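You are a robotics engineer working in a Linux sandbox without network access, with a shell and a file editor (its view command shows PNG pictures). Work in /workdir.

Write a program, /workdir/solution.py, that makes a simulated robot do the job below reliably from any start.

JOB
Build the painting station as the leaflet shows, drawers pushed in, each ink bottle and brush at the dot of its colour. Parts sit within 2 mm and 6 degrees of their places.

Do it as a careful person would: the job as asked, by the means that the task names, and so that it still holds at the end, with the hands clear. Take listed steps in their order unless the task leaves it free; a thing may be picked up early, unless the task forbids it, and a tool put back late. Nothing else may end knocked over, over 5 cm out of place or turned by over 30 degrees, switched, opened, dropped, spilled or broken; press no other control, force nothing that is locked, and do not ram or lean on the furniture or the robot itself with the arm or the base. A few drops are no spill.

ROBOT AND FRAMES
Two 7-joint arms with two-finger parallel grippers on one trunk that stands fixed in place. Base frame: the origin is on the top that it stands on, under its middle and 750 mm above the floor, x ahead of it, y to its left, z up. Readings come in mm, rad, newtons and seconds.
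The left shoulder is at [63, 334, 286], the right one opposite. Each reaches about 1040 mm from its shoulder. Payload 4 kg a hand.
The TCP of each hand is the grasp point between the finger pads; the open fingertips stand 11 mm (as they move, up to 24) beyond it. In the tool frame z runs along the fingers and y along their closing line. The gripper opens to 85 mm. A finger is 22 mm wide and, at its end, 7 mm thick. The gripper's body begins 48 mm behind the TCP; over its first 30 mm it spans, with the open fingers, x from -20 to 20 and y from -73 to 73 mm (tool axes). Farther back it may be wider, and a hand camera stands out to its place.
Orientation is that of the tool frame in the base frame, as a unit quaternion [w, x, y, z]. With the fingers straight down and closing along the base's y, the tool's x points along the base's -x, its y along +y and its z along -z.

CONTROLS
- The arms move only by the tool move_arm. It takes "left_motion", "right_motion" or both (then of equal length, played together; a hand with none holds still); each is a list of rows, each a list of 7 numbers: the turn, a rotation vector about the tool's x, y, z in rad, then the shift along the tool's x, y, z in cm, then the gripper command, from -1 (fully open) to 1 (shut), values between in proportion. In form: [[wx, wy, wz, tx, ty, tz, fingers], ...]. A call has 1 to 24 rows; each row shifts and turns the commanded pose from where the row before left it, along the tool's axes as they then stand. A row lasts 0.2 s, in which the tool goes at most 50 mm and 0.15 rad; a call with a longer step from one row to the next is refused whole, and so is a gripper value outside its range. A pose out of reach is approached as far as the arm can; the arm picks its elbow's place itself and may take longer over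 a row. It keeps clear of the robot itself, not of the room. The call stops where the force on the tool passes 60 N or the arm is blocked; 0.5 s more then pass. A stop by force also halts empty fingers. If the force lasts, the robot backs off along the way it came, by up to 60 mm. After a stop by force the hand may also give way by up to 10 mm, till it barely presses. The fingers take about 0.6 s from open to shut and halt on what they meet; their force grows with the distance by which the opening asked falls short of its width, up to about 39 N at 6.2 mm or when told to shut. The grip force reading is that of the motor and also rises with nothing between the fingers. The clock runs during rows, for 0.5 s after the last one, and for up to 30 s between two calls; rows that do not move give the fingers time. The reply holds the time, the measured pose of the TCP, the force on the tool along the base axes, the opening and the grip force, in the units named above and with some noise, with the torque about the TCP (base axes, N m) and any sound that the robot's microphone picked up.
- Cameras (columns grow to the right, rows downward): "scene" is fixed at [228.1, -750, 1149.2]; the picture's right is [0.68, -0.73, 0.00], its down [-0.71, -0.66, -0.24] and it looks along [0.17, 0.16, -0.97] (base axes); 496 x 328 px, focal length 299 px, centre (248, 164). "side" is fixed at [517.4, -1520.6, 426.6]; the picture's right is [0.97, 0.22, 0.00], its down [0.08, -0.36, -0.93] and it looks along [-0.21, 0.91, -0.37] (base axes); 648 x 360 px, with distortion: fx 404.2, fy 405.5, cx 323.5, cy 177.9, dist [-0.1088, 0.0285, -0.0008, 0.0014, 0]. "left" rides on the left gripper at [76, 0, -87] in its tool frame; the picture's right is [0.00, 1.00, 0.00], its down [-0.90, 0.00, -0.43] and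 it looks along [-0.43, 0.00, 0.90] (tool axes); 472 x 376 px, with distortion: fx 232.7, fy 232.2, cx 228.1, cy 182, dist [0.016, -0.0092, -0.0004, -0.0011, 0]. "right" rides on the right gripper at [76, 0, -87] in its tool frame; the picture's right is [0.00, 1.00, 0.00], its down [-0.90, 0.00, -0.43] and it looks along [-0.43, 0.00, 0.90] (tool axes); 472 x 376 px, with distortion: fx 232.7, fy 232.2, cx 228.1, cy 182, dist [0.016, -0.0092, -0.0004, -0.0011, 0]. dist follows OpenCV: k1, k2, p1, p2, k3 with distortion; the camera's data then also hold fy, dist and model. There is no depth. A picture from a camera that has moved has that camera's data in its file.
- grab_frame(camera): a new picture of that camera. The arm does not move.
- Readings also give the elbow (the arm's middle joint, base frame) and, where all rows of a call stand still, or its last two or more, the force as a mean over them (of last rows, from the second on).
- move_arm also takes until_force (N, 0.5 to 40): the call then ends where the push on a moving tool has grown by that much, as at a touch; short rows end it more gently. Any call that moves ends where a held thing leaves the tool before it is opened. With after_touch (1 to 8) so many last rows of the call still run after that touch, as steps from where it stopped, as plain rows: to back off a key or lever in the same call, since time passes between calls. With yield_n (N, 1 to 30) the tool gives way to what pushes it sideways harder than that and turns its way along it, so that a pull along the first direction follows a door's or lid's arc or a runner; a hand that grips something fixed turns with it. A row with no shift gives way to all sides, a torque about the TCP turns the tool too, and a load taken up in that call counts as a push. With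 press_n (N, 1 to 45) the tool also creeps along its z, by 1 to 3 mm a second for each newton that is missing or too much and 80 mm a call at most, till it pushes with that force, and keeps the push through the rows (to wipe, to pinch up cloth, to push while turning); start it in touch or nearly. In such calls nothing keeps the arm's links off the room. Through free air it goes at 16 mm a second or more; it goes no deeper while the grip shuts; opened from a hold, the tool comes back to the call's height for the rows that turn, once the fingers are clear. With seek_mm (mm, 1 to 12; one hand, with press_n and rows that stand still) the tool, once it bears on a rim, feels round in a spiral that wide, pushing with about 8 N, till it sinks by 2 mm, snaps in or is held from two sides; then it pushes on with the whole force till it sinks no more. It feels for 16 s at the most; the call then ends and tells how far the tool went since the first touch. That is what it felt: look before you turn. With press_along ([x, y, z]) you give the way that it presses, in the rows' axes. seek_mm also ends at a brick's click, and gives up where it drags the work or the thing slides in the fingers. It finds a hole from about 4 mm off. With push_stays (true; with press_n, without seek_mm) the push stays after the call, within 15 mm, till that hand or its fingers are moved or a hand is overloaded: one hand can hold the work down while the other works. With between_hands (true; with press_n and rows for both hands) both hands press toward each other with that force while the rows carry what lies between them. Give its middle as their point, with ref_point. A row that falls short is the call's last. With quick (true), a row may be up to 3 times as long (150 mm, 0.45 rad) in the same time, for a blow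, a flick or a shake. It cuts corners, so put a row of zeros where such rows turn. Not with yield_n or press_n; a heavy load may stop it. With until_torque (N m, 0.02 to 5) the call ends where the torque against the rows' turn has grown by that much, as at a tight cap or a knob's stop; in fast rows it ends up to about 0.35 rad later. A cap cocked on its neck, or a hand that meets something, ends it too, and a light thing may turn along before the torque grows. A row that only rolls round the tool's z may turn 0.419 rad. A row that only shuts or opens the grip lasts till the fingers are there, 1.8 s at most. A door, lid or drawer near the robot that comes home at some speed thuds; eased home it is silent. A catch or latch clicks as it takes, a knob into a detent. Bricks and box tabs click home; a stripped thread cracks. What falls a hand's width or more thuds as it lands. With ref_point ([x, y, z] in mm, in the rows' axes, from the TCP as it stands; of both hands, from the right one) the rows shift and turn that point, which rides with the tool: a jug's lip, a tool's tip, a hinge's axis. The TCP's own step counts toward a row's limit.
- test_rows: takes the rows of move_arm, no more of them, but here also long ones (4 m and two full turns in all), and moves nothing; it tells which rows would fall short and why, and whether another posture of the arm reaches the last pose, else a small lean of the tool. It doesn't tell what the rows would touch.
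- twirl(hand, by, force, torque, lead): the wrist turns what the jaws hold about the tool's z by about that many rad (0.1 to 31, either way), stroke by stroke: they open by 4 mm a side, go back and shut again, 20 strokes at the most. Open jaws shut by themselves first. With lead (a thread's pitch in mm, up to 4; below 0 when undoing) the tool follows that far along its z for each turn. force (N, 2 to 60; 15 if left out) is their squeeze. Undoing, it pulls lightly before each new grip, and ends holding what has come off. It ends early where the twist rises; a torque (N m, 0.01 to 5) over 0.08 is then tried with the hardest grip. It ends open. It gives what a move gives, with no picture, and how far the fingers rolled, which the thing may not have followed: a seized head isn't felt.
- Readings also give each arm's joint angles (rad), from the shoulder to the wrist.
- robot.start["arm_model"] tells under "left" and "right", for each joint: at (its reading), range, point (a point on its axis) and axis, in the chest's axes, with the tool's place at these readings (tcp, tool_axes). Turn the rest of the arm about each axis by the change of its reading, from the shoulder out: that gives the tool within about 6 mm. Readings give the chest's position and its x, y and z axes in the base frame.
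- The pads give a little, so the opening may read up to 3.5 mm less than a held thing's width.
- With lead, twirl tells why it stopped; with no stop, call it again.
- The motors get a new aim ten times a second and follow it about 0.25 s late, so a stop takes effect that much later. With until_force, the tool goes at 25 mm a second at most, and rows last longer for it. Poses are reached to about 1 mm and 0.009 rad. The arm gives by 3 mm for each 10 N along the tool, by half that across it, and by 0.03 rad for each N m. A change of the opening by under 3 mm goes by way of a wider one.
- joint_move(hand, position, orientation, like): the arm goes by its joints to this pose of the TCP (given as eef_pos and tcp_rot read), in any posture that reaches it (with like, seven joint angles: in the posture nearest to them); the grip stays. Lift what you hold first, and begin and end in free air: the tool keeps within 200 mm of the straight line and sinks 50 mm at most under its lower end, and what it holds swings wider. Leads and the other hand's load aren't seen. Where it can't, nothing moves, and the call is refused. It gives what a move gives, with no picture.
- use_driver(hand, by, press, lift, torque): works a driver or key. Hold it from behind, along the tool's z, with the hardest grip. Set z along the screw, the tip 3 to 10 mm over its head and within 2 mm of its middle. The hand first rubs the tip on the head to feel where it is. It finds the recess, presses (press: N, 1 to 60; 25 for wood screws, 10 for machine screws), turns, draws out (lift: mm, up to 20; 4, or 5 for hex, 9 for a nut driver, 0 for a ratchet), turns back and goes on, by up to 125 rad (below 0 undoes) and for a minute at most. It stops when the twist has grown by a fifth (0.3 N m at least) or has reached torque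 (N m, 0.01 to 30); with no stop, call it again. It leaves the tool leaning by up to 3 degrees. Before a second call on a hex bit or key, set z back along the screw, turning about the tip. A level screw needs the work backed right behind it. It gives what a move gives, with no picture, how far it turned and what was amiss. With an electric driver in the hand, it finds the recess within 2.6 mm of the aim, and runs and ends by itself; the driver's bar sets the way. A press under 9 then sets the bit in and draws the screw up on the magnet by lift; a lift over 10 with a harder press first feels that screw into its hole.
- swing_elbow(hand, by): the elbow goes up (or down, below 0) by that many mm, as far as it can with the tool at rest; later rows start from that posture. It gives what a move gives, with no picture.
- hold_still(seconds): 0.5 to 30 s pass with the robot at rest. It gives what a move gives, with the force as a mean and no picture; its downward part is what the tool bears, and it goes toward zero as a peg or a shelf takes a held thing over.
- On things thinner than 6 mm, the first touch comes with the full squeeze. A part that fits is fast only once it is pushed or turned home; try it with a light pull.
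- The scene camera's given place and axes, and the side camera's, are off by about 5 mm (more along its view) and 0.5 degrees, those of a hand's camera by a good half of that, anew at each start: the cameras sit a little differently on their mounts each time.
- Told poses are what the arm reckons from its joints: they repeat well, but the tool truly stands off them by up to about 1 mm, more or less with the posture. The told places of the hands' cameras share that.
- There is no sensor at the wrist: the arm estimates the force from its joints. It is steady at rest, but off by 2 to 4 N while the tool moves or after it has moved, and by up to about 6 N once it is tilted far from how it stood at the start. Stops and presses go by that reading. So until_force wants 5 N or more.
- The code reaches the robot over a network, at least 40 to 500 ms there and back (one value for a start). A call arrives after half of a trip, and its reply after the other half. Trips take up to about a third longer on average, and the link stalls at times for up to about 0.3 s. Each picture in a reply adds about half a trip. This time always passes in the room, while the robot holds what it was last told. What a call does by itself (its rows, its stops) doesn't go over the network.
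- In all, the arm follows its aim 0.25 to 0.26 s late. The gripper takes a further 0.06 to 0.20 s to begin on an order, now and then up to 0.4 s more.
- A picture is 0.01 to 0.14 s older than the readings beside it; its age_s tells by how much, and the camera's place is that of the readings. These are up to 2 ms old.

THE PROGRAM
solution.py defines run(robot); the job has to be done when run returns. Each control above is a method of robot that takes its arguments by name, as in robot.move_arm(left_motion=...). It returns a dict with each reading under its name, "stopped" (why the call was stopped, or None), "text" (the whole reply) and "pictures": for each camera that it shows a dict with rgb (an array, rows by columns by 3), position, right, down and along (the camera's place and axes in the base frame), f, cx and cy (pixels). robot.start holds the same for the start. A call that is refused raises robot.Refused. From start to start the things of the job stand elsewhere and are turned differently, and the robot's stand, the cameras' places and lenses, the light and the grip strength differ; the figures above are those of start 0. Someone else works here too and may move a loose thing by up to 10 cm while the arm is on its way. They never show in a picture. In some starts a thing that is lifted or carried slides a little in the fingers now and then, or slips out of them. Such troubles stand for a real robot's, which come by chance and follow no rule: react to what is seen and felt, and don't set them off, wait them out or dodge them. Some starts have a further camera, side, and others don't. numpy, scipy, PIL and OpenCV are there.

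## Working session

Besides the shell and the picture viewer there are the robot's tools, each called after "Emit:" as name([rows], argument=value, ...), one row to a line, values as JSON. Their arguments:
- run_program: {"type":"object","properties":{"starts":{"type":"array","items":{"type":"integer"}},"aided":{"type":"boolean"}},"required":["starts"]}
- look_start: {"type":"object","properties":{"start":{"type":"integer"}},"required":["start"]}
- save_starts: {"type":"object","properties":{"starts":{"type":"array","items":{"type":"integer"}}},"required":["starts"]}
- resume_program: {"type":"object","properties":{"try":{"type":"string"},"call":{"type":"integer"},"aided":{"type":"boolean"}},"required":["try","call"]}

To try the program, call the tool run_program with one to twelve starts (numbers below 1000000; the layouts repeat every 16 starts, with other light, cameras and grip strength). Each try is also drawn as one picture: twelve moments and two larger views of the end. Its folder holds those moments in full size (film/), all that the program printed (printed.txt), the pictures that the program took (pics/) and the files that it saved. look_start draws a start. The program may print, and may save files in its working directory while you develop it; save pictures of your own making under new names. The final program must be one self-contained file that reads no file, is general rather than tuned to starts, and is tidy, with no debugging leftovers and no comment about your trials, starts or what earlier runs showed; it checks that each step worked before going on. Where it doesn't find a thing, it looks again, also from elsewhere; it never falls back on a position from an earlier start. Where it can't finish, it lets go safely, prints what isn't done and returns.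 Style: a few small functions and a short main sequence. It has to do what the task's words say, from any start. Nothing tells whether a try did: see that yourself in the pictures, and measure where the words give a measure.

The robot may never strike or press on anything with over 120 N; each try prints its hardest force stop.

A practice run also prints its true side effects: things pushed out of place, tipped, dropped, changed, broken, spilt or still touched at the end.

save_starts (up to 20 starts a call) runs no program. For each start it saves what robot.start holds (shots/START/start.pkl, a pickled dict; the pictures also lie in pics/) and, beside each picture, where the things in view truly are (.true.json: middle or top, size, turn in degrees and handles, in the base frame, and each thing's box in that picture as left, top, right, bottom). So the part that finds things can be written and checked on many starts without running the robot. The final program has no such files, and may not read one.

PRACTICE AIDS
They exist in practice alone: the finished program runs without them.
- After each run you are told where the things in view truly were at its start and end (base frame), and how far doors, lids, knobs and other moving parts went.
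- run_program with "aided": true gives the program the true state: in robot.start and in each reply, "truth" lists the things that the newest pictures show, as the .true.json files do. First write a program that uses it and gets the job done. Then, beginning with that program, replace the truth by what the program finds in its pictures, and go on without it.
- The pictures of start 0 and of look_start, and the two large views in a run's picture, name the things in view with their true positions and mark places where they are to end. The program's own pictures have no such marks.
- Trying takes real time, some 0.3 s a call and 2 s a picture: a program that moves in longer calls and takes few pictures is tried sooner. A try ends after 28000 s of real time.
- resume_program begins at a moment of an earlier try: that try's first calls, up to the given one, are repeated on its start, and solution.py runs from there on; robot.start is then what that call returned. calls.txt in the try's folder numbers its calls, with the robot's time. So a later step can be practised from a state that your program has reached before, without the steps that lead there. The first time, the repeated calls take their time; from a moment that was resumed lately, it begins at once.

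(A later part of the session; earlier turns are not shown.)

```bash
cd /workdir; cat src/a_*.py src/b_*.py src/c_*.py
```

```text
"""Builds the painting station with the right arm and its hand camera.

Lengths are in mm and angles in degrees; a pose is a 4 x 4 matrix in the robot's base frame.
The station's own axes run along it (x), to its back (y) and up (z).
"""
import collections
import contextlib
import functools
import itertools

import cv2
import numpy as np
from numpy.linalg import inv, norm
from scipy.spatial import ConvexHull
from scipy.spatial.transform import Rotation

UP = np.array([0., 0., 1.])
UNTURNED = 0, 0, 0


class Trouble(Exception):
    """A step did not work."""


# ---------------------------------------------------------------- geometry

def pose(place=(0, 0, 0), turn=UNTURNED):
    """The pose with this place and rotation vector."""
    result = np.eye(4)
    result[:3, :3] = cv2.Rodrigues(np.radians(np.array(turn, float)))[0]
    result[:3, 3] = place
    return result


def first(pair):
    return pair[0]


def spin(angle):
    return pose(turn=(0, 0, angle))


def tilt(angle):
    return pose(turn=(0, angle, 0))


def raised(frame, by):
    return pose(UP * by) @ frame


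def carry(frame, points):
    return np.asarray(points) @ frame[:3, :3].T + frame[:3, 3]


def turn_of(frame):
    return Rotation.from_matrix(frame[:3, :3]).as_rotvec(degrees=True)


def unit(vectors):
    return vectors / np.maximum(norm(vectors, axis=-1, keepdims=True), 1e-9)


def angle(a, b):
    return np.degrees(np.arccos(np.clip(np.dot(a, b), -1, 1)))


def tip_over(a, b):
    """The shortest rotation that takes the direction a to b."""
    return pose(turn=unit(np.cross(a, b)) * angle(a, b))


def box(xs, ys, zs):
    return np.array(list(itertools.product(xs, ys, zs)), float)


def slabs(*levels):
    """Corners of a solid from its (length, width, height) cross-sections."""
    return np.vstack([box((-x / 2, x / 2), (-y / 2, y / 2), [z]) for x, y, z in levels])


def ring(x, y, z, diameter):
    around = np.radians(np.arange(0, 360, 15))
    return np.c_[np.cos(around), np.sin(around), 0 * around] * diameter * .502 + (x, y, z)


def lathe(*levels):
    """Corners of a round solid from its (diameter, height) cross-sections."""
    return np.vstack([ring(0, 0, z, diameter) for diameter, z in levels])


def frame(x, y, z, length, width):
    return slabs((length, width, z))[[0, 1, 3, 2]] + (x, y, 0)


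def line(a, b, spacing):
    count = max(1, round(norm(np.subtract(b, a)) / spacing))
    return np.linspace(a, b, 2 * count + 1)[1::2]


def skin(solids, spacing):
    """Points spread over the faces of these solids."""
    points = []
    for solid in solids:
        for a, b, c in solid[ConvexHull(solid).simplices]:
            n = int(max(norm(b - a), norm(c - a), norm(c - b)) / spacing) + 1
            points += [a + (b - a) * i / n + (c - a) * j / n for i in range(n + 1) for j in range(n + 1 - i)]
    return np.array(points)[np.unique(np.round(np.array(points) / spacing * 2), axis=0, return_index=True)[1]]


class Shape:
    """Convex solids with loops marked on top, underneath or round them, and spots of known colour.

    `floor` is the height at which things rest on or in it; `falls` are the turns, other than upright, in which it rests.
    """

    def __init__(self, solids, top=(), under=(), bands=(), colours=(), spacing=2.5, round=False, floor=None,
                 falls=((0, 90, 0),)):
        self.solids, self.round, self.floor, self.rests = solids, round, floor, (UNTURNED, *falls)
        self.corners = np.vstack(solids)
        self.middle = (self.corners.min(0) + self.corners.max(0)) / 2
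        self.radius = norm(self.corners - self.middle, axis=1).max()
        self.flips = [pose(self.middle, turn) @ pose(-self.middle) for turn in np.eye(3) * 180]
        self.colours = [(colour, np.array(spot, float)) for colour, spots in colours for spot in spots]
        hulls = [ConvexHull(solid) for solid in solids]
        self.planes = [np.unique(hull.equations.round(4), axis=0) for hull in hulls]
        edges = [edge for hull in hulls for edge in self.edges_of(hull)]
        for loops, face in ((top, UP), (under, -UP), (bands, None)):
            for a, b in (pair for loop in loops for pair in zip(loop, np.roll(loop, 1, 0))):
                normal = unit((a + b) * (1, 1, 0)) if face is None else face
                edges.append((a, b, normal, normal))
        rows = np.array([(point, unit(b - a), left, right)
                         for a, b, left, right in edges for point in line(a, b, spacing)])
        joined = sum((rows[:, 0] @ p[:, :3].T + p[:, 3]).max(1) < .05 for p in self.planes) > 1
        self.points, self.tangents, self.left, self.right = rows[~joined].transpose(1, 0, 2)
        bend = (self.left * self.right).sum(1)
        self.crisp = (bend < .35) | (bend > .99999)

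    def skin(self):
        return skin(self.solids, 6)

    @staticmethod
    def edges_of(hull):
        normals = hull.equations[:, :3]
        for face, k in itertools.product(range(len(normals)), range(3)):
            other = hull.neighbors[face, k]
            if other > face and normals[face] @ normals[other] < .9999:
                yield (*hull.points[np.delete(hull.simplices[face], k)], normals[face], normals[other])

    def holds(self, points, margin):
        return np.any([(points @ p[:, :3].T + p[:, 3]).max(1) < margin for p in self.planes], 0)

    def hides(self, at, eye, points):
        """Which points this shape covers when it stands at the pose `at` and is seen from `eye`."""
        back = inv(at)
        start, rays = carry(back, eye), carry(back, points) - carry(back, eye)
        covered = np.zeros(len(points), bool)
        near = norm(np.cross(unit(rays), self.middle - start), axis=1) < self.radius
        for planes in self.planes if near.any() else ():
            slope = rays[near] @ planes[:, :3].T
            cut = -(planes[:, :3] @ start + planes[:, 3] + .1) / np.where(slope == 0, 1e-9, slope)
            enter, leave = np.where(slope < 0, cut, 0).max(1), np.where(slope < 0, 1, cut).min(1)
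            covered[near] |= enter < np.minimum(leave, 1)
        return covered

    def outline(self, at, eye):
        """Indices of the edge points that show from `eye`, and which of them lie on the silhouette."""
        sight = carry(inv(at), eye) - self.points
        left, right = (self.left * sight).sum(1) > 0, (self.right * sight).sum(1) > 0
        shown = np.flatnonzero((left != right) | (left & self.crisp))
        shown = shown[~self.hides(at, eye, carry(at, self.points[shown]))]
        return shown, (left != right)[shown]


# ---------------------------------------------------------------- the parts and the hand

INKS = {'yellow': -41, 'orange': -17, 'purple': 17, 'teal': 41}
BRUSHES = {'red': -16, 'blue': 16}
SLOTS = (-112, -54, 4)
POSTS = (30, 114)
ENDS_AND_TOP = (0, 90, 0), (0, -90, 0), (0, 180, 0)


def axis(low, high, spacing=8):
    return line((0, 0, low), (0, 0, high), spacing)


def bottle_shape(ink):
    return Shape([lathe((19.5, 0), (20.8, 1.2), (20.8, 42.5), (19.6, 46.8)), lathe((19.6, 46.8), (18.2, 61), (12.5, 64.6)),
                  lathe((12.5, 64.6), (9.7, 70), (7.3, 71.3))], bands=[ring(0, 0, z, 20.8) for z in (18, 32.2)],
                 colours=[(ink, box((-5, 5), (-5, 5), (40, 49, 58)))], round=True)


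def brush_shape(colour):
    return Shape([lathe((2.6, 0), (4.7, 3.2), (6.8, 35), (8.1, 75), (8.1, 92), (5.2, 143.1)),
                  lathe((5.2, 143.1), (6.6, 149.3), (.8, 162))], bands=[ring(0, 0, 119.1, 6.7), ring(0, 0, 143.1, 5.4)],
                 colours=[(colour, axis(36, 114))], round=True)


def holder_shape(length, width, height, floor):
    return Shape([slabs((length, width, 0), (length, width, height))], spacing=4, floor=floor, falls=(),
                 colours=[('grey', box(np.linspace(-.3, .3, 4) * length, (-.3 * width, .3 * width), [height]))])


BASE = Shape([slabs((252, 104, 0), (252, 104, 16)), box((-116, 8), (45.4, 49), (16, 23.6))],
             [frame(x, 16, 16, 6.7, 56.7) for x in SLOTS] + [ring(x, 30, 16, 14.7) for x in POSTS]
             + [ring(72 + x, 30, 16, 8.5) for x in BRUSHES.values()] + [ring(72, -22, 16, 39.4)],
             colours=[('wood', box((-100, -50, 0, 35, 110), (-40, -20), [16]))], spacing=4, floor=16)
UPRIGHT = Shape([slabs((4.5, 54.5, 0), (6, 56, 1.5), (6, 56, 43)), slabs((6, 20, 43), (6, 20, 52.5), (3.5, 17.5, 54))],
                colours=[('walnut', box([0], (-20, -7, 7, 20), (16, 28, 40)))])
DECK = Shape([slabs((132, 56, 0), (132, 56, 12))],
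             [frame(x, 0, 12, 6.8, 20.6) for x in (-58, 0, 58)]
             + [loop for x in INKS.values() for loop in (ring(x, 5, 12, 21.5), ring(x, -18, 12, 12))],
             [frame(x, 0, 0, 6.8, 20.6) for x in (-58, 0, 58)],
             colours=[(ink, [(x, -18, 12)]) for ink, x in INKS.items()] + [('wood', box((-56, 56), (-19, 19), [9]))],
             floor=12, falls=ENDS_AND_TOP)
DRAWER = Shape([np.vstack([box((-25.5, 25.5), (-28, 24.5), (0, 30)), box((-23.5, 23.5), [28.4], (0, 30))]),
                carry(pose((0, -28, 15), (90, 0, 0)), lathe((13, 7), (13, 15)))], [frame(0, -1.2, 30, 45.2, 45.6)],
               colours=[('wood', box((-12, 12), [25], [30])), ('walnut', line((0, -37, 15), (0, -41, 15), 2))],
               falls=(*ENDS_AND_TOP, (-90, 0, 0)))
POST = Shape([lathe((12.6, 0), (14, 1.3), (14, 56)), lathe((9, 56), (9, 65.1), (5.7, 68))],
             colours=[('walnut', box((-3, 3), (-3, 3), (8, 22, 36, 50)))], round=True)
RAIL = Shape([slabs((104, 32, 0), (104, 32, 10))],
             [ring(x, 0, 10, 9.6) for x in (-42, -16, 16, 42)] + list(ring(x, y, 10, 8) for x in (-16, 16) for y in (-10.5, 10.5)),
             [ring(x, 0, 0, 9.6) for x in (-42, -16, 16, 42)],
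             colours=[(colour, box([x], (-10.5, 10.5), [10])) for colour, x in BRUSHES.items()]
             + [('wood', box((-30, 30), (-8, 8), [8]))], falls=ENDS_AND_TOP)
POT = Shape([lathe((36.6, 0), (38, 1.6), (38, 40))], [ring(0, 0, 40, 34)],
            colours=[('grey', box((-9, 9), (-9, 9), (12, 32)))], round=True)
RACK = holder_shape(120, 68, 14, 4)
BLOCK = holder_shape(78, 30, 34, 2)
COLUMN = Shape([lathe((116, 0), (116, 380))], spacing=100)
STAND_SLOPE = .55
STAND = Shape([box((-x - 4, -x), (-500, 500), (0, x / STAND_SLOPE + 4)) for x in range(0, 160, 2)], spacing=500)


def fingertip(opening):
    """How far the fingertips stand beyond the TCP."""
    return np.sqrt(57 ** 2 - (opening / 2 - 5.5) ** 2) - 32.4


def fingers(opening):
    """The solids of the two fingers, their links and the palm, in the tool frame."""
    y, z = opening / 2, fingertip(opening)
    pad = np.vstack([box((-11, 11), (y, y + 7.5), [z]), box((-11, 11), (y, y + 12.5), (z - 6, z - 37))])
    link = np.vstack([box((-14, 14), (y + 1, y + 14), [z - 37]), box((-14, 14), [y + 32], [z - 44]),
                      box((-19, 19), (5, 68), [-80])])
    return [pad, link, pad * (1, -1, 1), link * (1, -1, 1), slabs((30, 44, -48), (30, 84, -85))]


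HAND_BODY = [slabs((40, 140, -80), (76, 80, -102), (92, 92, -160), (92, 92, -340)),
             box((-57, -32), (-19, 19), (-84, -122)), box((62, 102), (-17, 17), (-84, -117))]


OPEN_TO_TAKE, OPEN_TO_LEAVE = 14, 8


def grips(width, depth, points, turns=(0,)):
    """Ways to take a part: its width, how deep in the jaws the pads' aim lies, and that aim as a pose in the part."""
    return [(width, depth, pose(point) @ spin(turn) @ tilt(180)) for point in points for turn in turns]


def end_grips(length, xs=(0,), y=0):
    """Ways to take a part by its top and its underside, where it lies on its side."""
    return [(length, 8, pose((x, y, length / 2), (90, 0, 0))) for x in xs]


def along(*xs, z):
    return [(x, 0, z) for x in xs]


def up(*heights):
    return [(0, 0, z) for z in heights]


# For each kind of part the usual grips, and spare ones for when it has fallen awkwardly.
GRIPS = {'upright': (grips(56, 11, up(35)), grips(56, 8, up(10, 22)) + grips(6, 6, [(0, 12, 27)], [90]) + end_grips(54)),
         'deck': (grips(56, 7, along(0, -25, 25, z=8), (0, 180)), grips(56, 7, along(-50, 50, z=6)) + end_grips(12, (-29, 29))),
         'drawer': (grips(51, 11, [(0, -16, 21)], (90, -90)) + grips(71.4, 9, [(0, -7.3, 15)], (0, 180)),
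                    grips(51, 8, [(0, 12, 15)], [90]) + grips(13, 4, [(0, -39, 15)], [90]) + end_grips(30, (-20, 20))),
         'post': (grips(14, 14, up(44)) + end_grips(68), grips(14, 7, up(10, 27))),
         'rail': (grips(32, 6, along(0, -20, 20, z=7), (0, 180)), grips(32, 6, along(-40, 40, z=5)) + end_grips(10, (-29, 29))),
         'pot': (grips(38, 11, up(29)) + end_grips(40), grips(38, 11, up(11))),
         'bottle': (grips(20.4, 10, up(32)) + end_grips(71), grips(20.4, 7, up(10)) + grips(18.6, 7, up(54))),
         'brush': (grips(8, 12, up(94, 55)), grips(6.5, 4, up(25, 125)) + grips(8, 4, up(75)))}


class Thing:
    """Something on the table; a part also has a goal on the station, into which it sinks by so much."""

    def __init__(self, name, shape, goal=(0, 0, 0), sink=0):
        self.name, self.shape, self.goal, self.sink = name, shape, pose(goal), sink
        self.grips, self.spare_grips = GRIPS.get(name.split()[-1], ([], []))
        self.turns = [spin(turn) for turn in range(0, 360, 15 if shape.round else 180 if shape is UPRIGHT else 360)]
        self.rests = [pose(turn=turn) for turn in shape.rests['brush' in name:]]
        self.at, self.fitted = None, False


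def leaflet():
    """The parts in the order in which the leaflet fits them."""
    return [*(Thing('upright', UPRIGHT, (x, 16, 4), 12) for x in SLOTS),
            Thing('deck', DECK, (-54, 16, 47), 11),
            *(Thing('drawer', DRAWER, (x, 16.6, 16)) for x in (-83, -25)),
            *(Thing('post', POST, (x, 30, 4), 12) for x in POSTS),
            Thing('rail', RAIL, (72, 30, 60), 12),
            Thing('water pot', POT, (72, -22, 10), 6),
            *(Thing(f'{ink} bottle', bottle_shape(ink), (x - 54, 21, 51), 8) for ink, x in INKS.items()),
            *(Thing(f'{colour} brush', brush_shape(colour), (72 + x, 30, 8), 62) for colour, x in BRUSHES.items())]


# ---------------------------------------------------------------- measuring in pictures

def camera_pose(picture):
    axes = np.array([picture['right'], picture['down'], picture['along']], float).T
    return pose(picture['position'], Rotation.from_matrix(axes).as_rotvec(degrees=True))


class Camera:
    """Where the hand camera sits on the tool: as the robot tells it, and as measured."""

    def __init__(self, tool, picture):
        self.told = inv(tool) @ camera_pose(picture)
        self.mount = self.told
        self.mat = np.array([.08, .2, .12])

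    @property
    def dark(self):
        """The brightness below which differences are mostly grain."""
        return .06 * float(self.mat[1])


class View:
    """One picture of the hand camera, in linear light."""

    def __init__(self, camera, picture, opening):
        self.camera, self.picture = camera, picture
        self.tool = camera_pose(picture) @ inv(camera.told)
        self.image = (np.asarray(picture['rgb'], np.float32) / 255) ** 2.2
        self.free = np.zeros(self.image.shape[:2], np.float32)
        self.free[4:-4, 4:-4] = 1
        for solid in fingers(opening):
            corners = Shape([solid], spacing=6).points
            pixels = self.project(carry(self.tool, corners))
            cv2.fillConvexPoly(self.free, cv2.convexHull(pixels[pixels[:, 0] > -900].round().astype(np.int32)), 0)
        self.free = cv2.erode(self.free, np.ones((3, 3)))

    @property
    def eye(self):
        return self.tool @ self.camera.mount

    def project(self, points):
        """Pixels of these points; those far outside the field of view get -999."""
        lens = self.picture
        k1, k2, p1, p2, k3 = lens.get('dist', [0] * 5)
        local = carry(inv(self.eye), points)
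        x, y = (local[..., k] / np.maximum(local[..., 2], 1) for k in (0, 1))
        r = x * x + y * y
        bulge = 1 + r * (k1 + r * (k2 + r * k3))
        u = lens['f'] * (x * bulge + 2 * p1 * x * y + p2 * (r + 2 * x * x)) + lens['cx']
        v = lens.get('fy', lens['f']) * (y * bulge + 2 * p2 * x * y + p1 * (r + 2 * y * y)) + lens['cy']
        return np.where((r < 3.5)[..., None], np.stack([u, v], -1), -999)

    def shows(self, points, others):
        """Which points lie in the picture, covered neither by the fingers nor by one of the others."""
        shown = sample(self.free, self.project(points)) > .99
        for other, there in others:
            if shown.any():
                shown[shown] = ~other.hides(there, self.eye[:3, 3], points[shown])
        return shown


def sample(image, pixels):
    grid = np.asarray(pixels, np.float32)
    if grid.size == 0:
        return np.zeros(grid.shape[:-1] + image.shape[2:], np.float32)
    values = cv2.remap(image, grid.reshape(len(grid), -1, 2), None, cv2.INTER_LINEAR)
    return values.reshape(grid.shape[:-1] + image.shape[2:])


class Edges:
    """The edge points of a shape that a view shows, each paired with an edge in the picture."""

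    def __init__(self, view, shape, at, others, reach):
        shown, rim = shape.outline(at, view.eye[:3, 3])
        points = carry(at, shape.points[shown])
        keep = view.shows(points, others)
        shown, rim, points = shown[keep], rim[keep], points[keep]
        pixels = view.project(points)
        along = view.project(points + shape.tangents[shown] @ at[:3, :3].T) - pixels
        outward = view.project(points + (shape.left + shape.right)[shown] @ at[:3, :3].T) - pixels
        self.view, self.points, self.lengths = view, shape.points[shown], norm(along, axis=1)
        self.normals = unit(along)[:, ::-1] * (1, -1)
        self.outward = np.sign((outward * self.normals).sum(1)) * rim
        offsets, self.weights = self.search(pixels, unit(along), reach)
        self.found = pixels + self.normals * offsets[:, None]

    def search(self, pixels, along, reach):
        """For each pixel the offset to a near and clear change of colour across the edge, and its weight."""
        steps = np.arange(-reach - 1, reach + 1.1, .5)
        grid = pixels[:, None] + self.normals[:, None] * steps[:, None]
        profile = sum(sample(self.view.image, grid + along[:, None] * side) for side in (-1, 0, 1)) / 3
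        change, dark = profile[:, 2:] - profile[:, :-2], self.view.camera.dark
        slope = norm(change / (profile.mean(1, keepdims=True) + dark), axis=2)
        contrast = norm(change / (profile[:, 1:-1] + dark), axis=2)[:, 1:-1]
        before, here, after = slope[:, :-2], slope[:, 1:-1], slope[:, 2:]
        offsets = steps[2:-2] + .25 * (before - after) / np.minimum(before - 2 * here + after, -1e-9)
        weights = np.clip((contrast - .08) / .2, 0, 1) * (here >= before) * (here > after)
        best = (weights * np.minimum(contrast, .8) * np.exp(-2 * (steps[2:-2] / reach) ** 2)).argmax(1)
        rows = np.arange(len(best))
        return np.clip(offsets[rows, best], -reach, reach), weights[rows, best]

    def misses(self, at):
        return ((self.view.project(carry(at, self.points)) - self.found) * self.normals).sum(1)

    def hits(self, at):
        return np.sqrt(self.weights) * np.exp(-.5 * self.misses(at) ** 2)


def agreement(shape, at, views, others=()):
    """The share of the shape's visible edges that the pictures confirm."""
    hits = np.concatenate([Edges(view, shape, at, others, 2).hits(at) for view in views])
    return hits.sum() / (len(hits) + 6)


def adjust(pair_edges, misses, spread, reach, x=None):
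    """Robust least squares for numbers x of the given spread, pairing the edges anew as they come closer."""
    spread = np.array(spread, float)
    x = np.zeros(len(spread)) if x is None else x
    for size in np.maximum(reach * np.array([1, .7, .5, .3, .2, 0]), 2).round():
        edges = pair_edges(x, size)
        weights, miss = np.concatenate([e.weights for e in edges]), misses(x, edges)
        slopes = np.stack([(misses(x + nudge, edges) - miss) / .01 for nudge in np.eye(len(x)) * .01], 1)
        step = 0 * x
        for scale in np.array([.6, .4, .25, .25]) * size:
            trust = slopes.T * weights / (1 + ((miss + slopes @ step) / scale) ** 2) / (.3 * size) ** 2
            step = -np.linalg.solve(trust @ slopes + np.diag(spread ** -2), trust @ miss + x / spread ** 2)
        x = x + step
    return x


def fit(shape, start, views, spread, others=(), reach=6, pivot=None, guess=(0,) * 6):
    """Moves a shape onto its edges; `spread` is how far it may well be off, along and about the axes of `pivot`."""
    pivot = pose(carry(start, shape.middle)) if pivot is None else pivot

    def moved(x):
        return pivot @ pose(x[:3], x[3:6]) @ inv(pivot) @ start

    def misses(x, edges):
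        return np.concatenate([e.misses(moved(x)) + e.outward * x[6] for e in edges])

    return moved(adjust(lambda x, size: [Edges(view, shape, moved(x), others, size) for view in views],
                        misses, (*spread, .25), reach, np.array([*guess, 0.])))


def calibrate(camera, views, base):
    """Measures the camera's mount from views of the base that differ by a roll of the wrist."""
    def moved(x):
        camera.mount = camera.told @ pose(x[:3], x[3:6])
        return pose((*x[6:8], 0)) @ base @ pose(turn=x[8:])

    def misses(x, edges):
        at = moved(x)
        return np.concatenate([e.misses(at) for e in edges])

    return moved(adjust(lambda x, size: [Edges(view, BASE, moved(x), (), size) for view in views],
                        misses, (2, 2, 4, .2, .2, .2, 10, 10, .3, .3, 3), 14))
```

```bash
cd /workdir; cat src/d_*.py src/e_*.py
```

```text
# ---------------------------------------------------------------- finding things

# The range of each colour in log(R/G), log(B/G) and log G, taken relative to the green mat.
COLOURS = {'mat': ((-.3, .3), (-.2, .2), (-2.5, 1)), 'grey': ((.85, 1.1), (.18, .6), (-2, 1.5)),
           'wood': ((.8, 1.45), (-.45, 0), (.2, 2.5)), 'walnut': ((1.4, 1.9), (-.65, 0), (-4.2, -.4)),
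           'yellow': ((.8, 1.55), (-9, -1), (-.6, 2.5)), 'orange': ((1.95, 3), (-9, -.55), (-1.6, 1.5)),
           'purple': ((1.4, 2.1), (1.4, 2.6), (-4, 1)), 'teal': ((-9, -.4), (.3, .7), (-3, 2)),
           'red': ((2.45, 9), (-.5, .45), (-5, -.3)), 'blue': ((-.7, 1), (1, 1.8), (-4, .5))}
TABLE, MAT = 0, 9
SURE, CERTAIN = .72, .83


def mat_colour(views):
    pixels = np.concatenate([view.image[view.free > 0] for view in views])
    red, green, blue = pixels.T
    on_mat = (green > 1.5 * red) & (green > 1.2 * blue) & (green > .02)
    if on_mat.mean() < .02:
        raise Trouble('the mat is not in view')
    return np.median(pixels[on_mat], 0)


def likeness(view, pixels, colour):
    """From 0 to 1, how like the colour these pixel values are."""
    red, green, blue = np.moveaxis(np.log((pixels + 1e-3) / view.camera.mat), -1, 0)
    tints = zip((red - green, blue - green, green), COLOURS[colour], (.14, .14, .3))
    return np.exp(-.5 * sum(((tint - tint.clip(*span)) / scale) ** 2 for tint, span, scale in tints))


def colour_match(shape, at, views, others=()):
    """How well the shape's coloured spots show in the views."""
    spots, values = np.array([spot for _, spot in shape.colours]), collections.defaultdict(list)
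    for view in views:
        facing = (spots[:, 2] < shape.corners[:, 2].max()) | (carry(inv(at), view.eye[:3, 3])[2] > spots[:, 2])
        pixels = sample(view.image, view.project(carry(at, spots)))
        for k in np.flatnonzero(facing & view.shows(carry(at, spots), others)):
            colour = shape.colours[k][0]
            values[colour].append(likeness(view, pixels[k], colour))
    return sum(map(np.mean, values.values())) / (len(values) + .05)


def rest_on(shape, turned, height):
    """The pose in which a shape, so turned and with its middle over the origin, rests at this height."""
    return pose((*-carry(turned, shape.middle)[:2], height - carry(turned, shape.corners)[:, 2].min())) @ turned


def floors(place, things):
    """The heights at which something over this place may rest, among these things."""
    heights = [TABLE]
    for shape, at in things:
        outside = (np.abs(carry(inv(at), place)) - shape.corners.max(0))[:2].max()
        if shape.floor and outside < 8:
            heights = [at[2, 3] + shape.floor] + (heights if outside > -8 else [])
    return heights


def levelled(shape, at, things, lean=4, gap=5.5):
    """The pose set flat on each surface within that gap under the thing; none if it leans by more."""
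    up = at[:3, np.abs(at[2, :3]).argmax()]
    up = up * np.sign(up[2])
    if shape.round and abs(at[2, 2]) < .7:
        up = unit(UP - at[:3, 2] * at[2, 2])
    middle = pose(carry(at, shape.middle))
    flat = middle @ tip_over(up, UP) @ inv(middle) @ at
    foot = carry(flat, shape.corners)[:, 2].min()
    return [raised(flat, z - foot) for z in floors(middle[:3, 3], things) if abs(z - foot) < gap and angle(up, UP) < lean]


def score(shape, at, views, others):
    """From 0 to 1, how well the edges and colours in the views bear out this pose."""
    return agreement(shape, at, views, others) * min(1, .25 + 1.25 * colour_match(shape, at, views, others))


def locate(shape, guess, views, others, mat, off=3, reach=3):
    """The pose of a resting thing near the guess, flat if that explains the views as well, and its score."""
    views = [view for view in views if view.shows(carry(guess, shape.points[::8]), ()).any()]
    if not views:
        return guess, 0
    free = fit(shape, guess, views, (off, off, 3, 8, 8, 2 * off), others, 1.7 * reach)
    starts = [(at, wide * reach) for at in levelled(shape, guess, [mat, *others]) for wide in (1, 2)]
    starts += [(at, 3) for at in levelled(shape, free, [mat, *others])]
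    flats = [fit(shape, at, views, (off, off, .4, .2, .2, 2 * off), others, size) for at, size in starts]
    best = max(((at, score(shape, at, views, others)) for at in flats), key=lambda pair: pair[1], default=(free, 0))
    points = carry(free, shape.corners)
    sunk = points[:, 2].min() < -2 or mat[0].holds(carry(inv(mat[1]), points), -2).any()
    value = score(shape, free, views, others) - .15 * sunk
    return (free, value) if value > best[1] + (.05 if np.abs(free[2, :3]).max() < .9975 else .2) else best


def relocate(shape, guess, views, others, mat, off=3, reach=3):
    """Like locate, but tries shifted, leaning and reversed guesses too if the first result is doubtful."""
    at, value = locate(shape, guess, views, others, mat, off, reach)
    if value > SURE:
        return at, value
    middle = pose(carry(guess, shape.middle))
    level = levelled(shape, guess, [mat, *others], 45, 20)[:1] or [guess]
    moves = [middle @ spin(way) @ move @ spin(-way) @ inv(middle)
             for way in range(0, 360, 60) for move in (pose((7, 0, 0)), pose((0, 0, 3), (0, 18, 0)))]
    guesses = [move @ level[0] for move in moves] + [at @ flip for flip in shape.flips]
    tries = [locate(shape, start, views, others, mat, off, reach) for start in guesses]
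    return max([(at, value), *tries], key=lambda pair: pair[1])


def shares_seen(shape, at, views, others):
    """How much of the shape each view shows, the most first."""
    return sorted((view.shows(carry(at, shape.points[::4]), others).mean() for view in views), reverse=True)


def clashes(shape, at, others):
    """Whether the core of a shape at this pose would lie inside one of the others."""
    core = carry(at, shape.middle + .35 * (shape.points[::4] - shape.middle))
    return any(other.holds(carry(inv(there), core), 1.5).mean() > .3 for other, there in others)


def remembered(method):
    """Makes an object work out each result of this method only once."""
    def recall(owner, *key):
        if (method, key) not in owner.known:
            owner.known[method, key] = method(owner, *key)
        return owner.known[method, key]
    return recall


class Chart:
    """What several views show of a stretch of the table, mapped onto level planes."""
    CELL = 3

    def __init__(self, views, xs, ys):
        self.views = views
        self.grid = np.mgrid[xs[0]:xs[1]:self.CELL, ys[0]:ys[1]:self.CELL, 0:1.][..., 0].transpose(1, 2, 0)
        self.known = {}

    @remembered
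    def tints(self, colour):
        """For each view, from 0 to 255, how like the colour its pixels are."""
        return [np.uint8(255.4 * likeness(view, cv2.GaussianBlur(view.image, (0, 0), .6), colour)) for view in self.views]

    def coloured(self, height, colour):
        pixels = [view.project(self.grid + UP * height) for view in self.views]
        return self.merged(pixels, map(sample, self.tints(colour), pixels)) / 255

    def merged(self, pixels, maps):
        """The mean of the views' maps, each counted where its view shows the plane."""
        seen = [sample(view.free, there) for view, there in zip(self.views, pixels)]
        return sum(weight * values for weight, values in zip(seen, maps)) / (sum(seen) + .3)

    @remembered
    def spots(self, height, colour):
        """How far the colour stands out from its surroundings."""
        plane = self.coloured(height, colour)
        return plane - .9 * cv2.blur(plane, (21, 21))

    @remembered
    def edges(self, height):
        """Edge strength times the cosine and the sine of twice the edge's direction."""
        fine, maps = cv2.resize(self.grid, None, fx=2, fy=2) + UP * height, []
        for view in self.views:
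            flat = np.log(sample(view.image, view.project(fine)) + view.camera.dark)
            dx, dy = (cv2.Sobel(flat, -1, *order, scale=.25) for order in ((0, 1), (1, 0)))
            field = np.stack([(dy * dy - dx * dx).sum(2), -2 * (dx * dy).sum(2)], -1)
            field /= (dx * dx + dy * dy).sum(2, keepdims=True) + .06
            maps.append(cv2.resize(cv2.GaussianBlur(field, (0, 0), .8), self.grid.shape[1::-1]).transpose(2, 0, 1))
        return np.ascontiguousarray(self.merged([view.project(self.grid + UP * height) for view in self.views], maps))

    def find_mat(self):
        green = (self.coloured(MAT, 'mat') > .5).astype(np.uint8)
        green = cv2.morphologyEx(green, cv2.MORPH_OPEN, np.ones((5, 5)))
        middle, sides, yaw = cv2.minAreaRect(self.grid[green > 0, :2].astype(np.float32))
        return holder_shape(*np.add(sides, self.CELL), MAT, MAT), pose((*middle, 0)) @ spin(yaw)

    def add(self, total, values, point, weight):
        """Adds to each cell the value that lies at the offset `point` from it."""
        (i, j), (rows, columns) = np.round(point[:2] / self.CELL).astype(int), total.shape
        total[max(0, -i):rows - max(0, i), max(0, -j):columns - max(0, j)] += \
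            np.float32(weight) * values[max(0, i):rows - max(0, -i), max(0, j):columns - max(0, -j)]

    @remembered
    def votes(self, shape, turn, height):
        """The poses in which the shape, so turned and at this height, best explains the edges and colours, with votes."""
        at = rest_on(shape, pose(turn=turn), height)
        shown = shape.outline(at, UP * 900)[0]
        shown = shown[np.abs(shape.tangents[shown] @ at[2, :3]) < .75]
        shown = shown[np.linspace(0, len(shown) - 1, min(len(shown), 48)).astype(int)]
        size = norm(carry(at, shape.corners)[:, :2], axis=1).max()
        share = min(.6, size / 50)
        yaws = np.linspace(0, 360, 1 if shape.round and turn == UNTURNED else int(size * 1.3), endpoint=False)
        totals = np.zeros((len(yaws), *self.grid.shape[:2]), np.float32)
        for yaw, total in zip(yaws, totals):
            turned = spin(yaw) @ at
            for point, (x, y, _) in zip(carry(turned, shape.points[shown]), shape.tangents[shown] @ turned[:3, :3].T):
                for values, weight in zip(self.edges(3 * round(point[2] / 3)), (x * x - y * y, 2 * x * y)):
                    self.add(total, values, point, weight * share / len(shown))
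            for colour, spot in shape.colours:
                point = carry(turned, spot)
                self.add(total, self.spots(3 * round(point[2] / 3), colour), point, (1 - share) / len(shape.colours))
        best = cv2.GaussianBlur(totals.max(0), (0, 0), .3 if share > .3 else 1.2)
        peaks = sorted(zip(*np.nonzero(best == cv2.dilate(best, np.ones((7, 7))))), key=lambda cell: -best[cell])
        return [(best[cell], pose(self.grid[cell]) @ spin(yaws[totals[:, cell[0], cell[1]].argmax()]) @ at)
                for cell in peaks[:40]]

    def find_base(self, mat):
        """Roughly where the base is; each view is judged alone, as they need not agree before calibration."""
        guesses = [at @ spin(turn) for _, at in self.votes(BASE, UNTURNED, MAT)[:2] for turn in (0, 180)]
        fits = [[locate(BASE, at, [view], [], mat, 6, 5) for view in self.views] for at in guesses]
        return max(max(fits, key=lambda row: sum(value for _, value in row)), key=lambda pair: pair[1])[0]


class Search:
    """Looks on a chart for a thing of this shape that is none of the others; `at` is the best pose so far."""

    def __init__(self, chart, shape, others, mat, ground):
        self.chart, self.shape, self.others, self.mat, self.ground = chart, shape, others, mat, ground
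        self.at, self.value = None, .5

    def possible(self, at, play):
        """Whether the thing could rest so, give or take that play."""
        shape, (mat, there) = self.shape, self.mat
        middle, low = carry(at, shape.middle), carry(at, shape.corners)[:, 2].min() < MAT / 2
        beyond = (np.abs(carry(inv(there), middle)) - mat.corners.max(0))[:2].max()
        return (middle[0] < carry(there, mat.corners)[:, 0].max() + 22 and (beyond > -shape.radius / 2 or not low)
                and self.ground.bears(shape, at, play) and not clashes(shape, at, self.others))

    def refined(self, method, guess):
        """The pose that the method finds from the guess, and its score; one that is mostly hidden counts for less."""
        at, value = method(self.shape, guess, self.chart.views, self.others, self.mat)
        return at, value * min(1, .35 + np.mean(shares_seen(self.shape, at, self.chart.views, self.others)[:2]))

    def consider(self, guesses, handicap=0):
        """Refines the guesses and keeps the best if it beats the pose so far."""
        tries = []
        for guess in guesses:
            at, value = self.refined(locate, guess)
            tries.append((value, at) if self.possible(at, 5) else (.7 * value, guess))
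            if tries[-1][0] > CERTAIN:
                break
        for _, guess in sorted(tries, key=first)[:-3:-1]:
            at, value = self.refined(relocate, guess)
            if value > self.value + handicap and self.possible(at, 5):
                self.value, self.at, handicap = value, at, 0
            if self.value > SURE:
                break

    def guesses(self, turn, heights, count):
        votes = sorted((vote for z in heights for vote in self.chart.votes(self.shape, turn, z)), key=first)
        return itertools.islice((at for _, at in votes[::-1] if self.possible(at, 9)), count)

    def on_table(self):
        """Tries the ways in which the thing rests on a level surface."""
        for turn in self.shape.rests:
            usual = self.shape.round or turn == UNTURNED
            if self.value < (CERTAIN if usual else SURE):
                self.consider(self.guesses(turn, (TABLE, MAT + 2), 6 if self.at is not None else 16), 0 if usual else .15)

    def anywhere(self):
        """Tries it at all heights and leaning in all ways, as it may lie after a fall."""
        steps = np.arange(-180, 180, 22.5)
        turns = [(0, step, 0) for step in steps if step >= 0 or not self.shape.round]
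        if not self.shape.round:
            turns += [(step, 0, 0) for step in steps] + [tuple(90 * spin(step)[:3, 0]) for step in steps]
        guesses = [at for turn in turns for at in self.guesses(turn, range(6, 80, 17), 4)]
        guesses.sort(key=lambda at: -score(self.shape, at, self.chart.views, self.others))
        self.consider(guesses[:24])


# ---------------------------------------------------------------- the arm

UPPER_ARM, FOREARM, HAND = 420.8, 314.3, 309
DOWN = pose(turn=(0, 180, 0))
EASY_RANGE = np.array([(-130, 70), (-12, 120), (-90, 90), (20, 143), (-110, 110), (10, 112), (-160, 160)])


def rows_between(a, b):
    """How many rows a brisk move from one pose to the other takes."""
    step = inv(a) @ b
    return max(norm(step[:3, 3]) / 36, norm(carry(step, -UP * HAND) + UP * HAND) / 36, norm(turn_of(step)) / 8)


def straight(a, b, pace=1):
    """The poses, one for each row, along the line from a to b."""
    step, count = inv(a) @ b, int(rows_between(a, b) / pace) + 1
    return [a @ pose(step[:3, 3] * k / count, turn_of(step) * k / count) for k in range(1, count + 1)]


def tool_in(reply, hand):
    w, *xyz = reply[hand + '_tcp_rot']
    return pose(reply[hand + '_eef_pos'], Rotation.from_quat([*xyz, w]).as_rotvec(degrees=True))


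class Arm:
    """The right arm with its gripper and camera."""

    def __init__(self, robot):
        self.robot, self.opening = robot, 85
        self.note(robot.start)
        swivel, pivot = robot.start['arm_model']['right']['point'][:2]
        self.shoulder = np.add(robot.start['chest position'], (*swivel[:2], pivot[2]))
        self.camera = Camera(self.tool, robot.start['pictures']['right'])

    def note(self, reply):
        self.tool, self.width = tool_in(reply, 'right'), reply['right_width']
        self.angles, self.stopped = np.degrees(reply['right_joint angles']), reply['stopped']

    def joints(self, tool):
        """The joint angles that reach a pose with the elbow straight up."""
        x, y, z = wrist = carry(tool, -UP * HAND) - self.shoulder
        elbow = np.arccos(np.clip((wrist @ wrist - UPPER_ARM ** 2 - FOREARM ** 2) / (2 * UPPER_ARM * FOREARM), -1, 1))
        lift = np.arctan2(np.hypot(x, y), z) - np.arctan2(FOREARM * np.sin(elbow), UPPER_ARM + FOREARM * np.cos(elbow))
        swing, lift, elbow = np.degrees([np.arctan2(y, x), lift, elbow])
        hand = tilt(-lift - elbow) @ spin(-swing) @ tool
        roll, twist = np.degrees([np.arctan2(hand[1, 2], hand[0, 2]), np.arctan2(-hand[2, 1], hand[2, 0])])
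        return np.array([swing, lift, 0, elbow, -roll, angle(hand[:3, 2], UP), -twist])

    def tool_at(self, joints):
        swing, lift, _, elbow, roll, bend, twist = joints
        wrist = pose(self.shoulder) @ spin(swing) @ tilt(lift) @ pose(UP * UPPER_ARM) @ tilt(elbow) @ pose(UP * FOREARM)
        return wrist @ spin(-roll) @ tilt(bend) @ spin(180 - twist) @ pose(UP * HAND)

    def strain(self, tool):
        """How awkward a pose is: nothing if it is easy to reach, infinite if it is out of reach."""
        slack = np.abs(EASY_RANGE.T - self.joints(tool).clip(*EASY_RANGE.T)).min(0)
        return np.sum(np.maximum(1 - slack / (20, 15, 20, 10, 20, 15, 20), 0) ** 2) if slack.all() else np.inf

    def arc(self, target, pace):
        """Poses on the way to the target that turn all joints evenly, within their ranges."""
        first, last = self.joints(self.tool), self.joints(target)
        first[6] += 360 * round((self.angles[6] - first[6]) / 360)
        poses = [self.tool_at(joints) for joints in np.linspace(first, last, 9)]
        count = int(8.3 * max(map(rows_between, poses, poses[1:])) / pace) + 2
        poses = [self.tool_at(joints) for joints in np.linspace(first, last, count)]
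        return [raised(at, z - at[2, 3]) for at, z in zip(poses, np.linspace(self.tool[2, 3], target[2, 3], count))]

    def move(self, rows, **options):
        try:
            self.note(self.robot.move_arm(right_motion=[[*row, 1 - self.opening / 42.5] for row in rows], **options))
        except self.robot.Refused as refusal:
            raise Trouble(f'a move was refused ({refusal})') from refusal

    def follow(self, poses, pace=1, **options):
        """Moves from pose to pose in straight lines; tells whether it got through without a stop."""
        path = [self.tool]
        for target in poses:
            path += straight(path[-1], target, pace)
        steps = [inv(a) @ b for a, b in zip(path, path[1:])]
        rows = [[*np.radians(turn_of(step)).tolist(), *(step[:3, 3] / 10).tolist()] for step in steps]
        for k in range(0, len(rows), 24):
            self.move(rows[k:k + 24], **options)
            if self.stopped:
                return False
        if rows_between(self.tool, path[-1]) > .12:
            self.note(self.robot.hold_still(seconds=.6))
        return True

    def go(self, *poses, pace=1):
        if not self.follow(poses, pace):
            raise Trouble(f'the arm was stopped ({self.stopped})')

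    def feel_in(self):
        """Feels round on a rim until the held part sinks into its hole."""
        self.move([[0] * 6] * 2, press_n=9, seek_mm=3, press_along=(-self.tool[2, :3]).tolist())

    def set_fingers(self, opening):
        self.opening = float(min(opening, 85))
        self.go(self.tool, self.tool, self.tool)

    def unwind(self):
        """Brings the elbow back up if it has wandered to the side."""
        if abs(self.angles[2]) > 40:
            self.go(raised(self.tool, 30))
            *xyz, w = Rotation.from_matrix(self.tool[:3, :3]).as_quat().tolist()
            with contextlib.suppress(self.robot.Refused):
                self.note(self.robot.joint_move(hand='right', position=self.tool[:3, 3].tolist(), orientation=[w, *xyz],
                                                like=np.radians(self.joints(self.tool)).tolist()))

    def look(self):
        view = View(self.camera, self.robot.grab_frame(camera='right')['pictures']['right'], self.width)
        self.tool = view.tool
        return view


def make_room(robot):
    """Moves the left hand to its own side of the table."""
    shift = tool_in(robot.start, 'left')[:3, :3].T @ (0, 3.6, 0)
    robot.move_arm(left_motion=[[0, 0, 0, *shift.tolist(), -1]] * 7)
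```

```bash
cd /workdir; cat src/f_*.py
```

```text
# ---------------------------------------------------------------- choosing grips and ways

@functools.cache
def hand_skin(opening):
    return np.vstack([*fingers(opening), skin(fingers(opening), 4), skin(HAND_BODY, 8)])


@functools.cache
def knob_touches():
    """Poses of the tool, in a drawer's own axes, in which the side of the shut fingers touches its knob."""
    pads, tools = skin(fingers(0)[0:3:2], 1.5), []
    for turn, side, lean in itertools.product((90, -90, 0, 180), range(-30, 31, 10), range(-20, 21, 10)):
        hand = spin(turn) @ DOWN @ pose(turn=(side, lean, 0)) @ pose(UP * (7 - fingertip(0)))
        points = carry(hand, pads)
        tools.append(pose((0, -43 - points[np.hypot(points[:, 0], points[:, 2]) < 6, 1].max(), 15)) @ hand)
    return tools


class Heights:
    """How high things stand, seen from above and widened by a margin."""
    CELL, CORNER, SIZE = 2, np.array([-200, -1300]), np.array([500, 700])

    def __init__(self, things, margin, floor=0):
        self.map = np.zeros(self.SIZE, np.float32)
        for solid in sorted((carry(at, s) for shape, at in things for s in shape.solids), key=lambda s: s[:, 2].max()):
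            cv2.fillConvexPoly(self.map, cv2.convexHull(self.cells(solid)[:, ::-1].copy()), solid[:, 2].max())
        self.map = cv2.dilate(self.map, cv2.getStructuringElement(cv2.MORPH_ELLIPSE, (margin + 1,) * 2)).clip(floor)

    def cells(self, points):
        return np.round((points[:, :2] - self.CORNER) / self.CELL).clip(0, self.SIZE - 1).astype(np.int32)

    def gaps(self, points):
        return points[:, 2] - self.map[tuple(self.cells(points).T)]

    def gap(self, at, points):
        """How far these points, carried to the pose, could sink before they touch."""
        return self.gaps(carry(at, points)).min()

    def bears(self, shape, at, play):
        """Whether the shape could rest at this pose, on what lies within that play beneath it."""
        points = carry(at, shape.skin)
        feet = points[self.gaps(points) < play, :2].astype(np.float32)
        if len(feet) == 0 or points[:, 2].min() < -play:
            return False
        return cv2.pointPolygonTest(cv2.convexHull(feet), carry(at, shape.middle)[:2].tolist(), True) > -play


# A move: its cost, the tool's pose at the grasp, the part's pose in the tool, its width, the opening for it, its target.
Move = collections.namedtuple('Move', 'cost tool hold width opening target', defaults=(np.inf, *[None] * 5))


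def cheapest(moves):
    return min([Move(), *moves], key=lambda move: move.cost)


def best_hop(hops, ways):
    """Of these moves to rests, the cheapest with the way on from there."""
    return cheapest(hop._replace(cost=hop.cost + 3 + way.cost) for hop, way in zip(hops, ways))


def hangs_down(tool):
    """Whether the fingers point downward and close about level."""
    return tool[2, 2] < -.42 and abs(tool[2, 1]) < .65


def drawn_up(tool, by):
    """The tool raised by so much in the plane of its pads."""
    return pose(by * (UP - tool[2, 1] * tool[:3, 1]) / (1 - tool[2, 1] ** 2)) @ tool


class Planner:
    """Weighs the ways to take a part and to set it down among the other things."""

    def __init__(self, arm, part, others, goals=()):
        self.arm, self.part, self.goals, self.known = arm, part, goals, {}
        self.tight, self.wide = Heights(others, 2), Heights(others, 8)

    def cost(self, tool, *openings):
        """How awkward it is to come down to this pose with the fingers so far open."""
        strain = self.arm.strain(tool) + self.arm.strain(raised(tool, 100)) / 2 if hangs_down(tool) else np.inf
        if strain == np.inf or min(self.tight.gap(tool, hand_skin(opening)) for opening in openings) < .5:
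            return np.inf
        crowded = self.wide.gap(tool, hand_skin(max(openings))) < 0
        return strain + crowded + (angle(tool[:3, 2], -UP) / 25) ** 2

    def grasp(self, at, play, width, depth, aim, lean):
        """The grasp of the part at this pose, as deep as the ground allows."""
        tool = at @ aim @ tilt(lean) @ pose(UP * (depth - fingertip(width)))
        if not hangs_down(tool):
            return Move()
        pads = np.vstack(fingers(width)[0:3:2])
        tool = drawn_up(tool, max(0, 1.8 - self.tight.gap(tool, pads)))
        above = drawn_up(tool, 5000)[:3, 3]
        bite = (((at @ aim)[:3, 3] - carry(tool, pads)) @ unit(above - tool[:3, 3])).max()
        cost = self.cost(tool, width, width + play) if bite > .3 else np.inf
        if cost == np.inf or self.part.shape.hides(at, above, carry(drawn_up(tool, -4), hand_skin(width + play / 2))).any():
            return Move()
        detour = abs(self.arm.joints(tool)[6] - self.arm.angles[6]) / 300
        off_centre = norm(aim[:2, 3]) / 25 + abs(tool[2, 1]) * 4
        return Move(cost + detour + off_centre + 3 / bite, tool, inv(tool) @ at, width, min(width + play, 85))

    def grasps(self, at, grips, play=OPEN_TO_TAKE):
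        """The best grasp for each way of holding the part that lies at this pose; the fingers pass it with that play."""
        if self.part.shape.round:
            at = at @ spin(np.degrees(np.arctan2(at[2, 1], at[2, 0])))
        found = [cheapest(self.grasp(at @ turn, play, *grip, lean) for turn in self.part.turns)
                 for grip in grips for lean in (-8, 8, *range(-180, 180, 15))]
        return [move for move in found if move.cost < np.inf]

    def best(self, grasps, target, *via):
        """The cheapest move from one of the grasps to the target."""
        moves = []
        for move, turn in itertools.product(grasps, self.part.turns):
            cost = max(self.cost(at @ turn @ inv(move.hold), move.width, move.width + OPEN_TO_LEAVE) for at in (target, *via))
            if cost < np.inf:
                cost += self.blindness(target @ turn, move.hold)
                moves.append(move._replace(cost=move.cost + cost, target=target @ turn))
        return cheapest(moves)

    def blindness(self, at, hold):
        """How badly the camera sees a part so held just above this pose: end on, or with its foot hidden."""
        eye = carry(inv(hold), self.arm.camera.mount[:3, 3])
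        hidden = self.tight.gap(raised(at, self.part.sink + 7), line((0, 0, 0), eye, 3)) < 0
        return max(0, 25 - angle(unit(eye), UP)) / 8 + 1.5 * hidden

    def rests(self, turns):
        """Poses in which the part, so turned, can rest on a free stretch of the mat, in easy reach."""
        shape = self.part.shape
        room = cv2.distanceTransform((np.abs(self.tight.map - MAT) < 1).astype(np.uint8), cv2.DIST_L2, 5) * Heights.CELL
        x, y = np.indices(room.shape) * Heights.CELL + Heights.CORNER[:, None, None]
        unease = np.abs(np.hypot(x - self.arm.shoulder[0], y - self.arm.shoulder[1]) - 450)
        best = np.argmax(np.minimum(room, shape.radius + 40) - unease / 10)
        return [pose((x.flat[best], y.flat[best], 0)) @ spin(yaw) @ rest_on(shape, turned, MAT) for turned in turns
                for yaw in range(0, 360, 360 if shape.round and abs(turned[2, 2]) > .9 else 45)]

    def to_goal(self, grasps):
        """The cheapest move to one of the goals, earlier ones preferred."""
        moves = [self.best(grasps, *goal) for goal in self.goals]
        return cheapest(move._replace(cost=move.cost + .7 * k) for k, move in enumerate(moves))

    @remembered
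    def stops(self, sides):
        """Rests on the first so many of the part's sides, and for each the cheapest way on to a goal."""
        rests = self.rests(self.part.rests[:sides])
        choices = [self.grasps(rest, self.part.grips) for rest in rests]
        ways = [self.to_goal(choice) for choice in choices]
        hops = [[self.best(choice, rest) for rest in rests] for choice in choices]
        for _ in range(2):
            ways = [cheapest([way, best_hop(row, ways)]) for way, row in zip(ways, hops)]
        return rests, ways

    def move(self, grasps, detour=False):
        """The part's next move: to one of its goals, or else to a handier rest, where it is gripped anew."""
        move = self.to_goal(grasps)
        move = move._replace(cost=move.cost + 30 * detour)
        for sides, worth in ((2 if self.part.shape.round else 1, 7), (len(self.part.rests), 60)):
            if grasps and move.cost > worth:
                rests, ways = self.stops(sides)
                move = cheapest([move, best_hop([self.best(grasps, rest) for rest in rests], ways)])
        return move

    def anywhere(self, grasp, turned):
        """A rest on the mat for a part so held: on one of its sides or else turned as it is, best with room for the hand."""
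        for rests, drop in itertools.product((self.rests(self.part.rests), self.rests([turned])), (0, 5, 15)):
            target = cheapest(self.best([grasp], raised(rest, drop)) for rest in rests).target
            if target is not None:
                return raised(target, -drop)
        raise Trouble('there is no way to set it down')

    def push(self, goal, out):
        """The tool's first and last pose for pushing home a drawer that stands so far out, or None."""
        pushes = [(np.inf, None)]
        for hand in knob_touches():
            tools = [goal @ pose((0, y, 0)) @ hand for y in (-out - 6, .7)]
            detour = abs(self.arm.joints(tools[0])[6] - self.arm.angles[6]) / 300
            pushes.append((sum(self.cost(tool, 0) for tool in tools) + detour + 2 * abs(hand[1, 1]), tools))
        return min(pushes, key=lambda pair: pair[0])[1]
```

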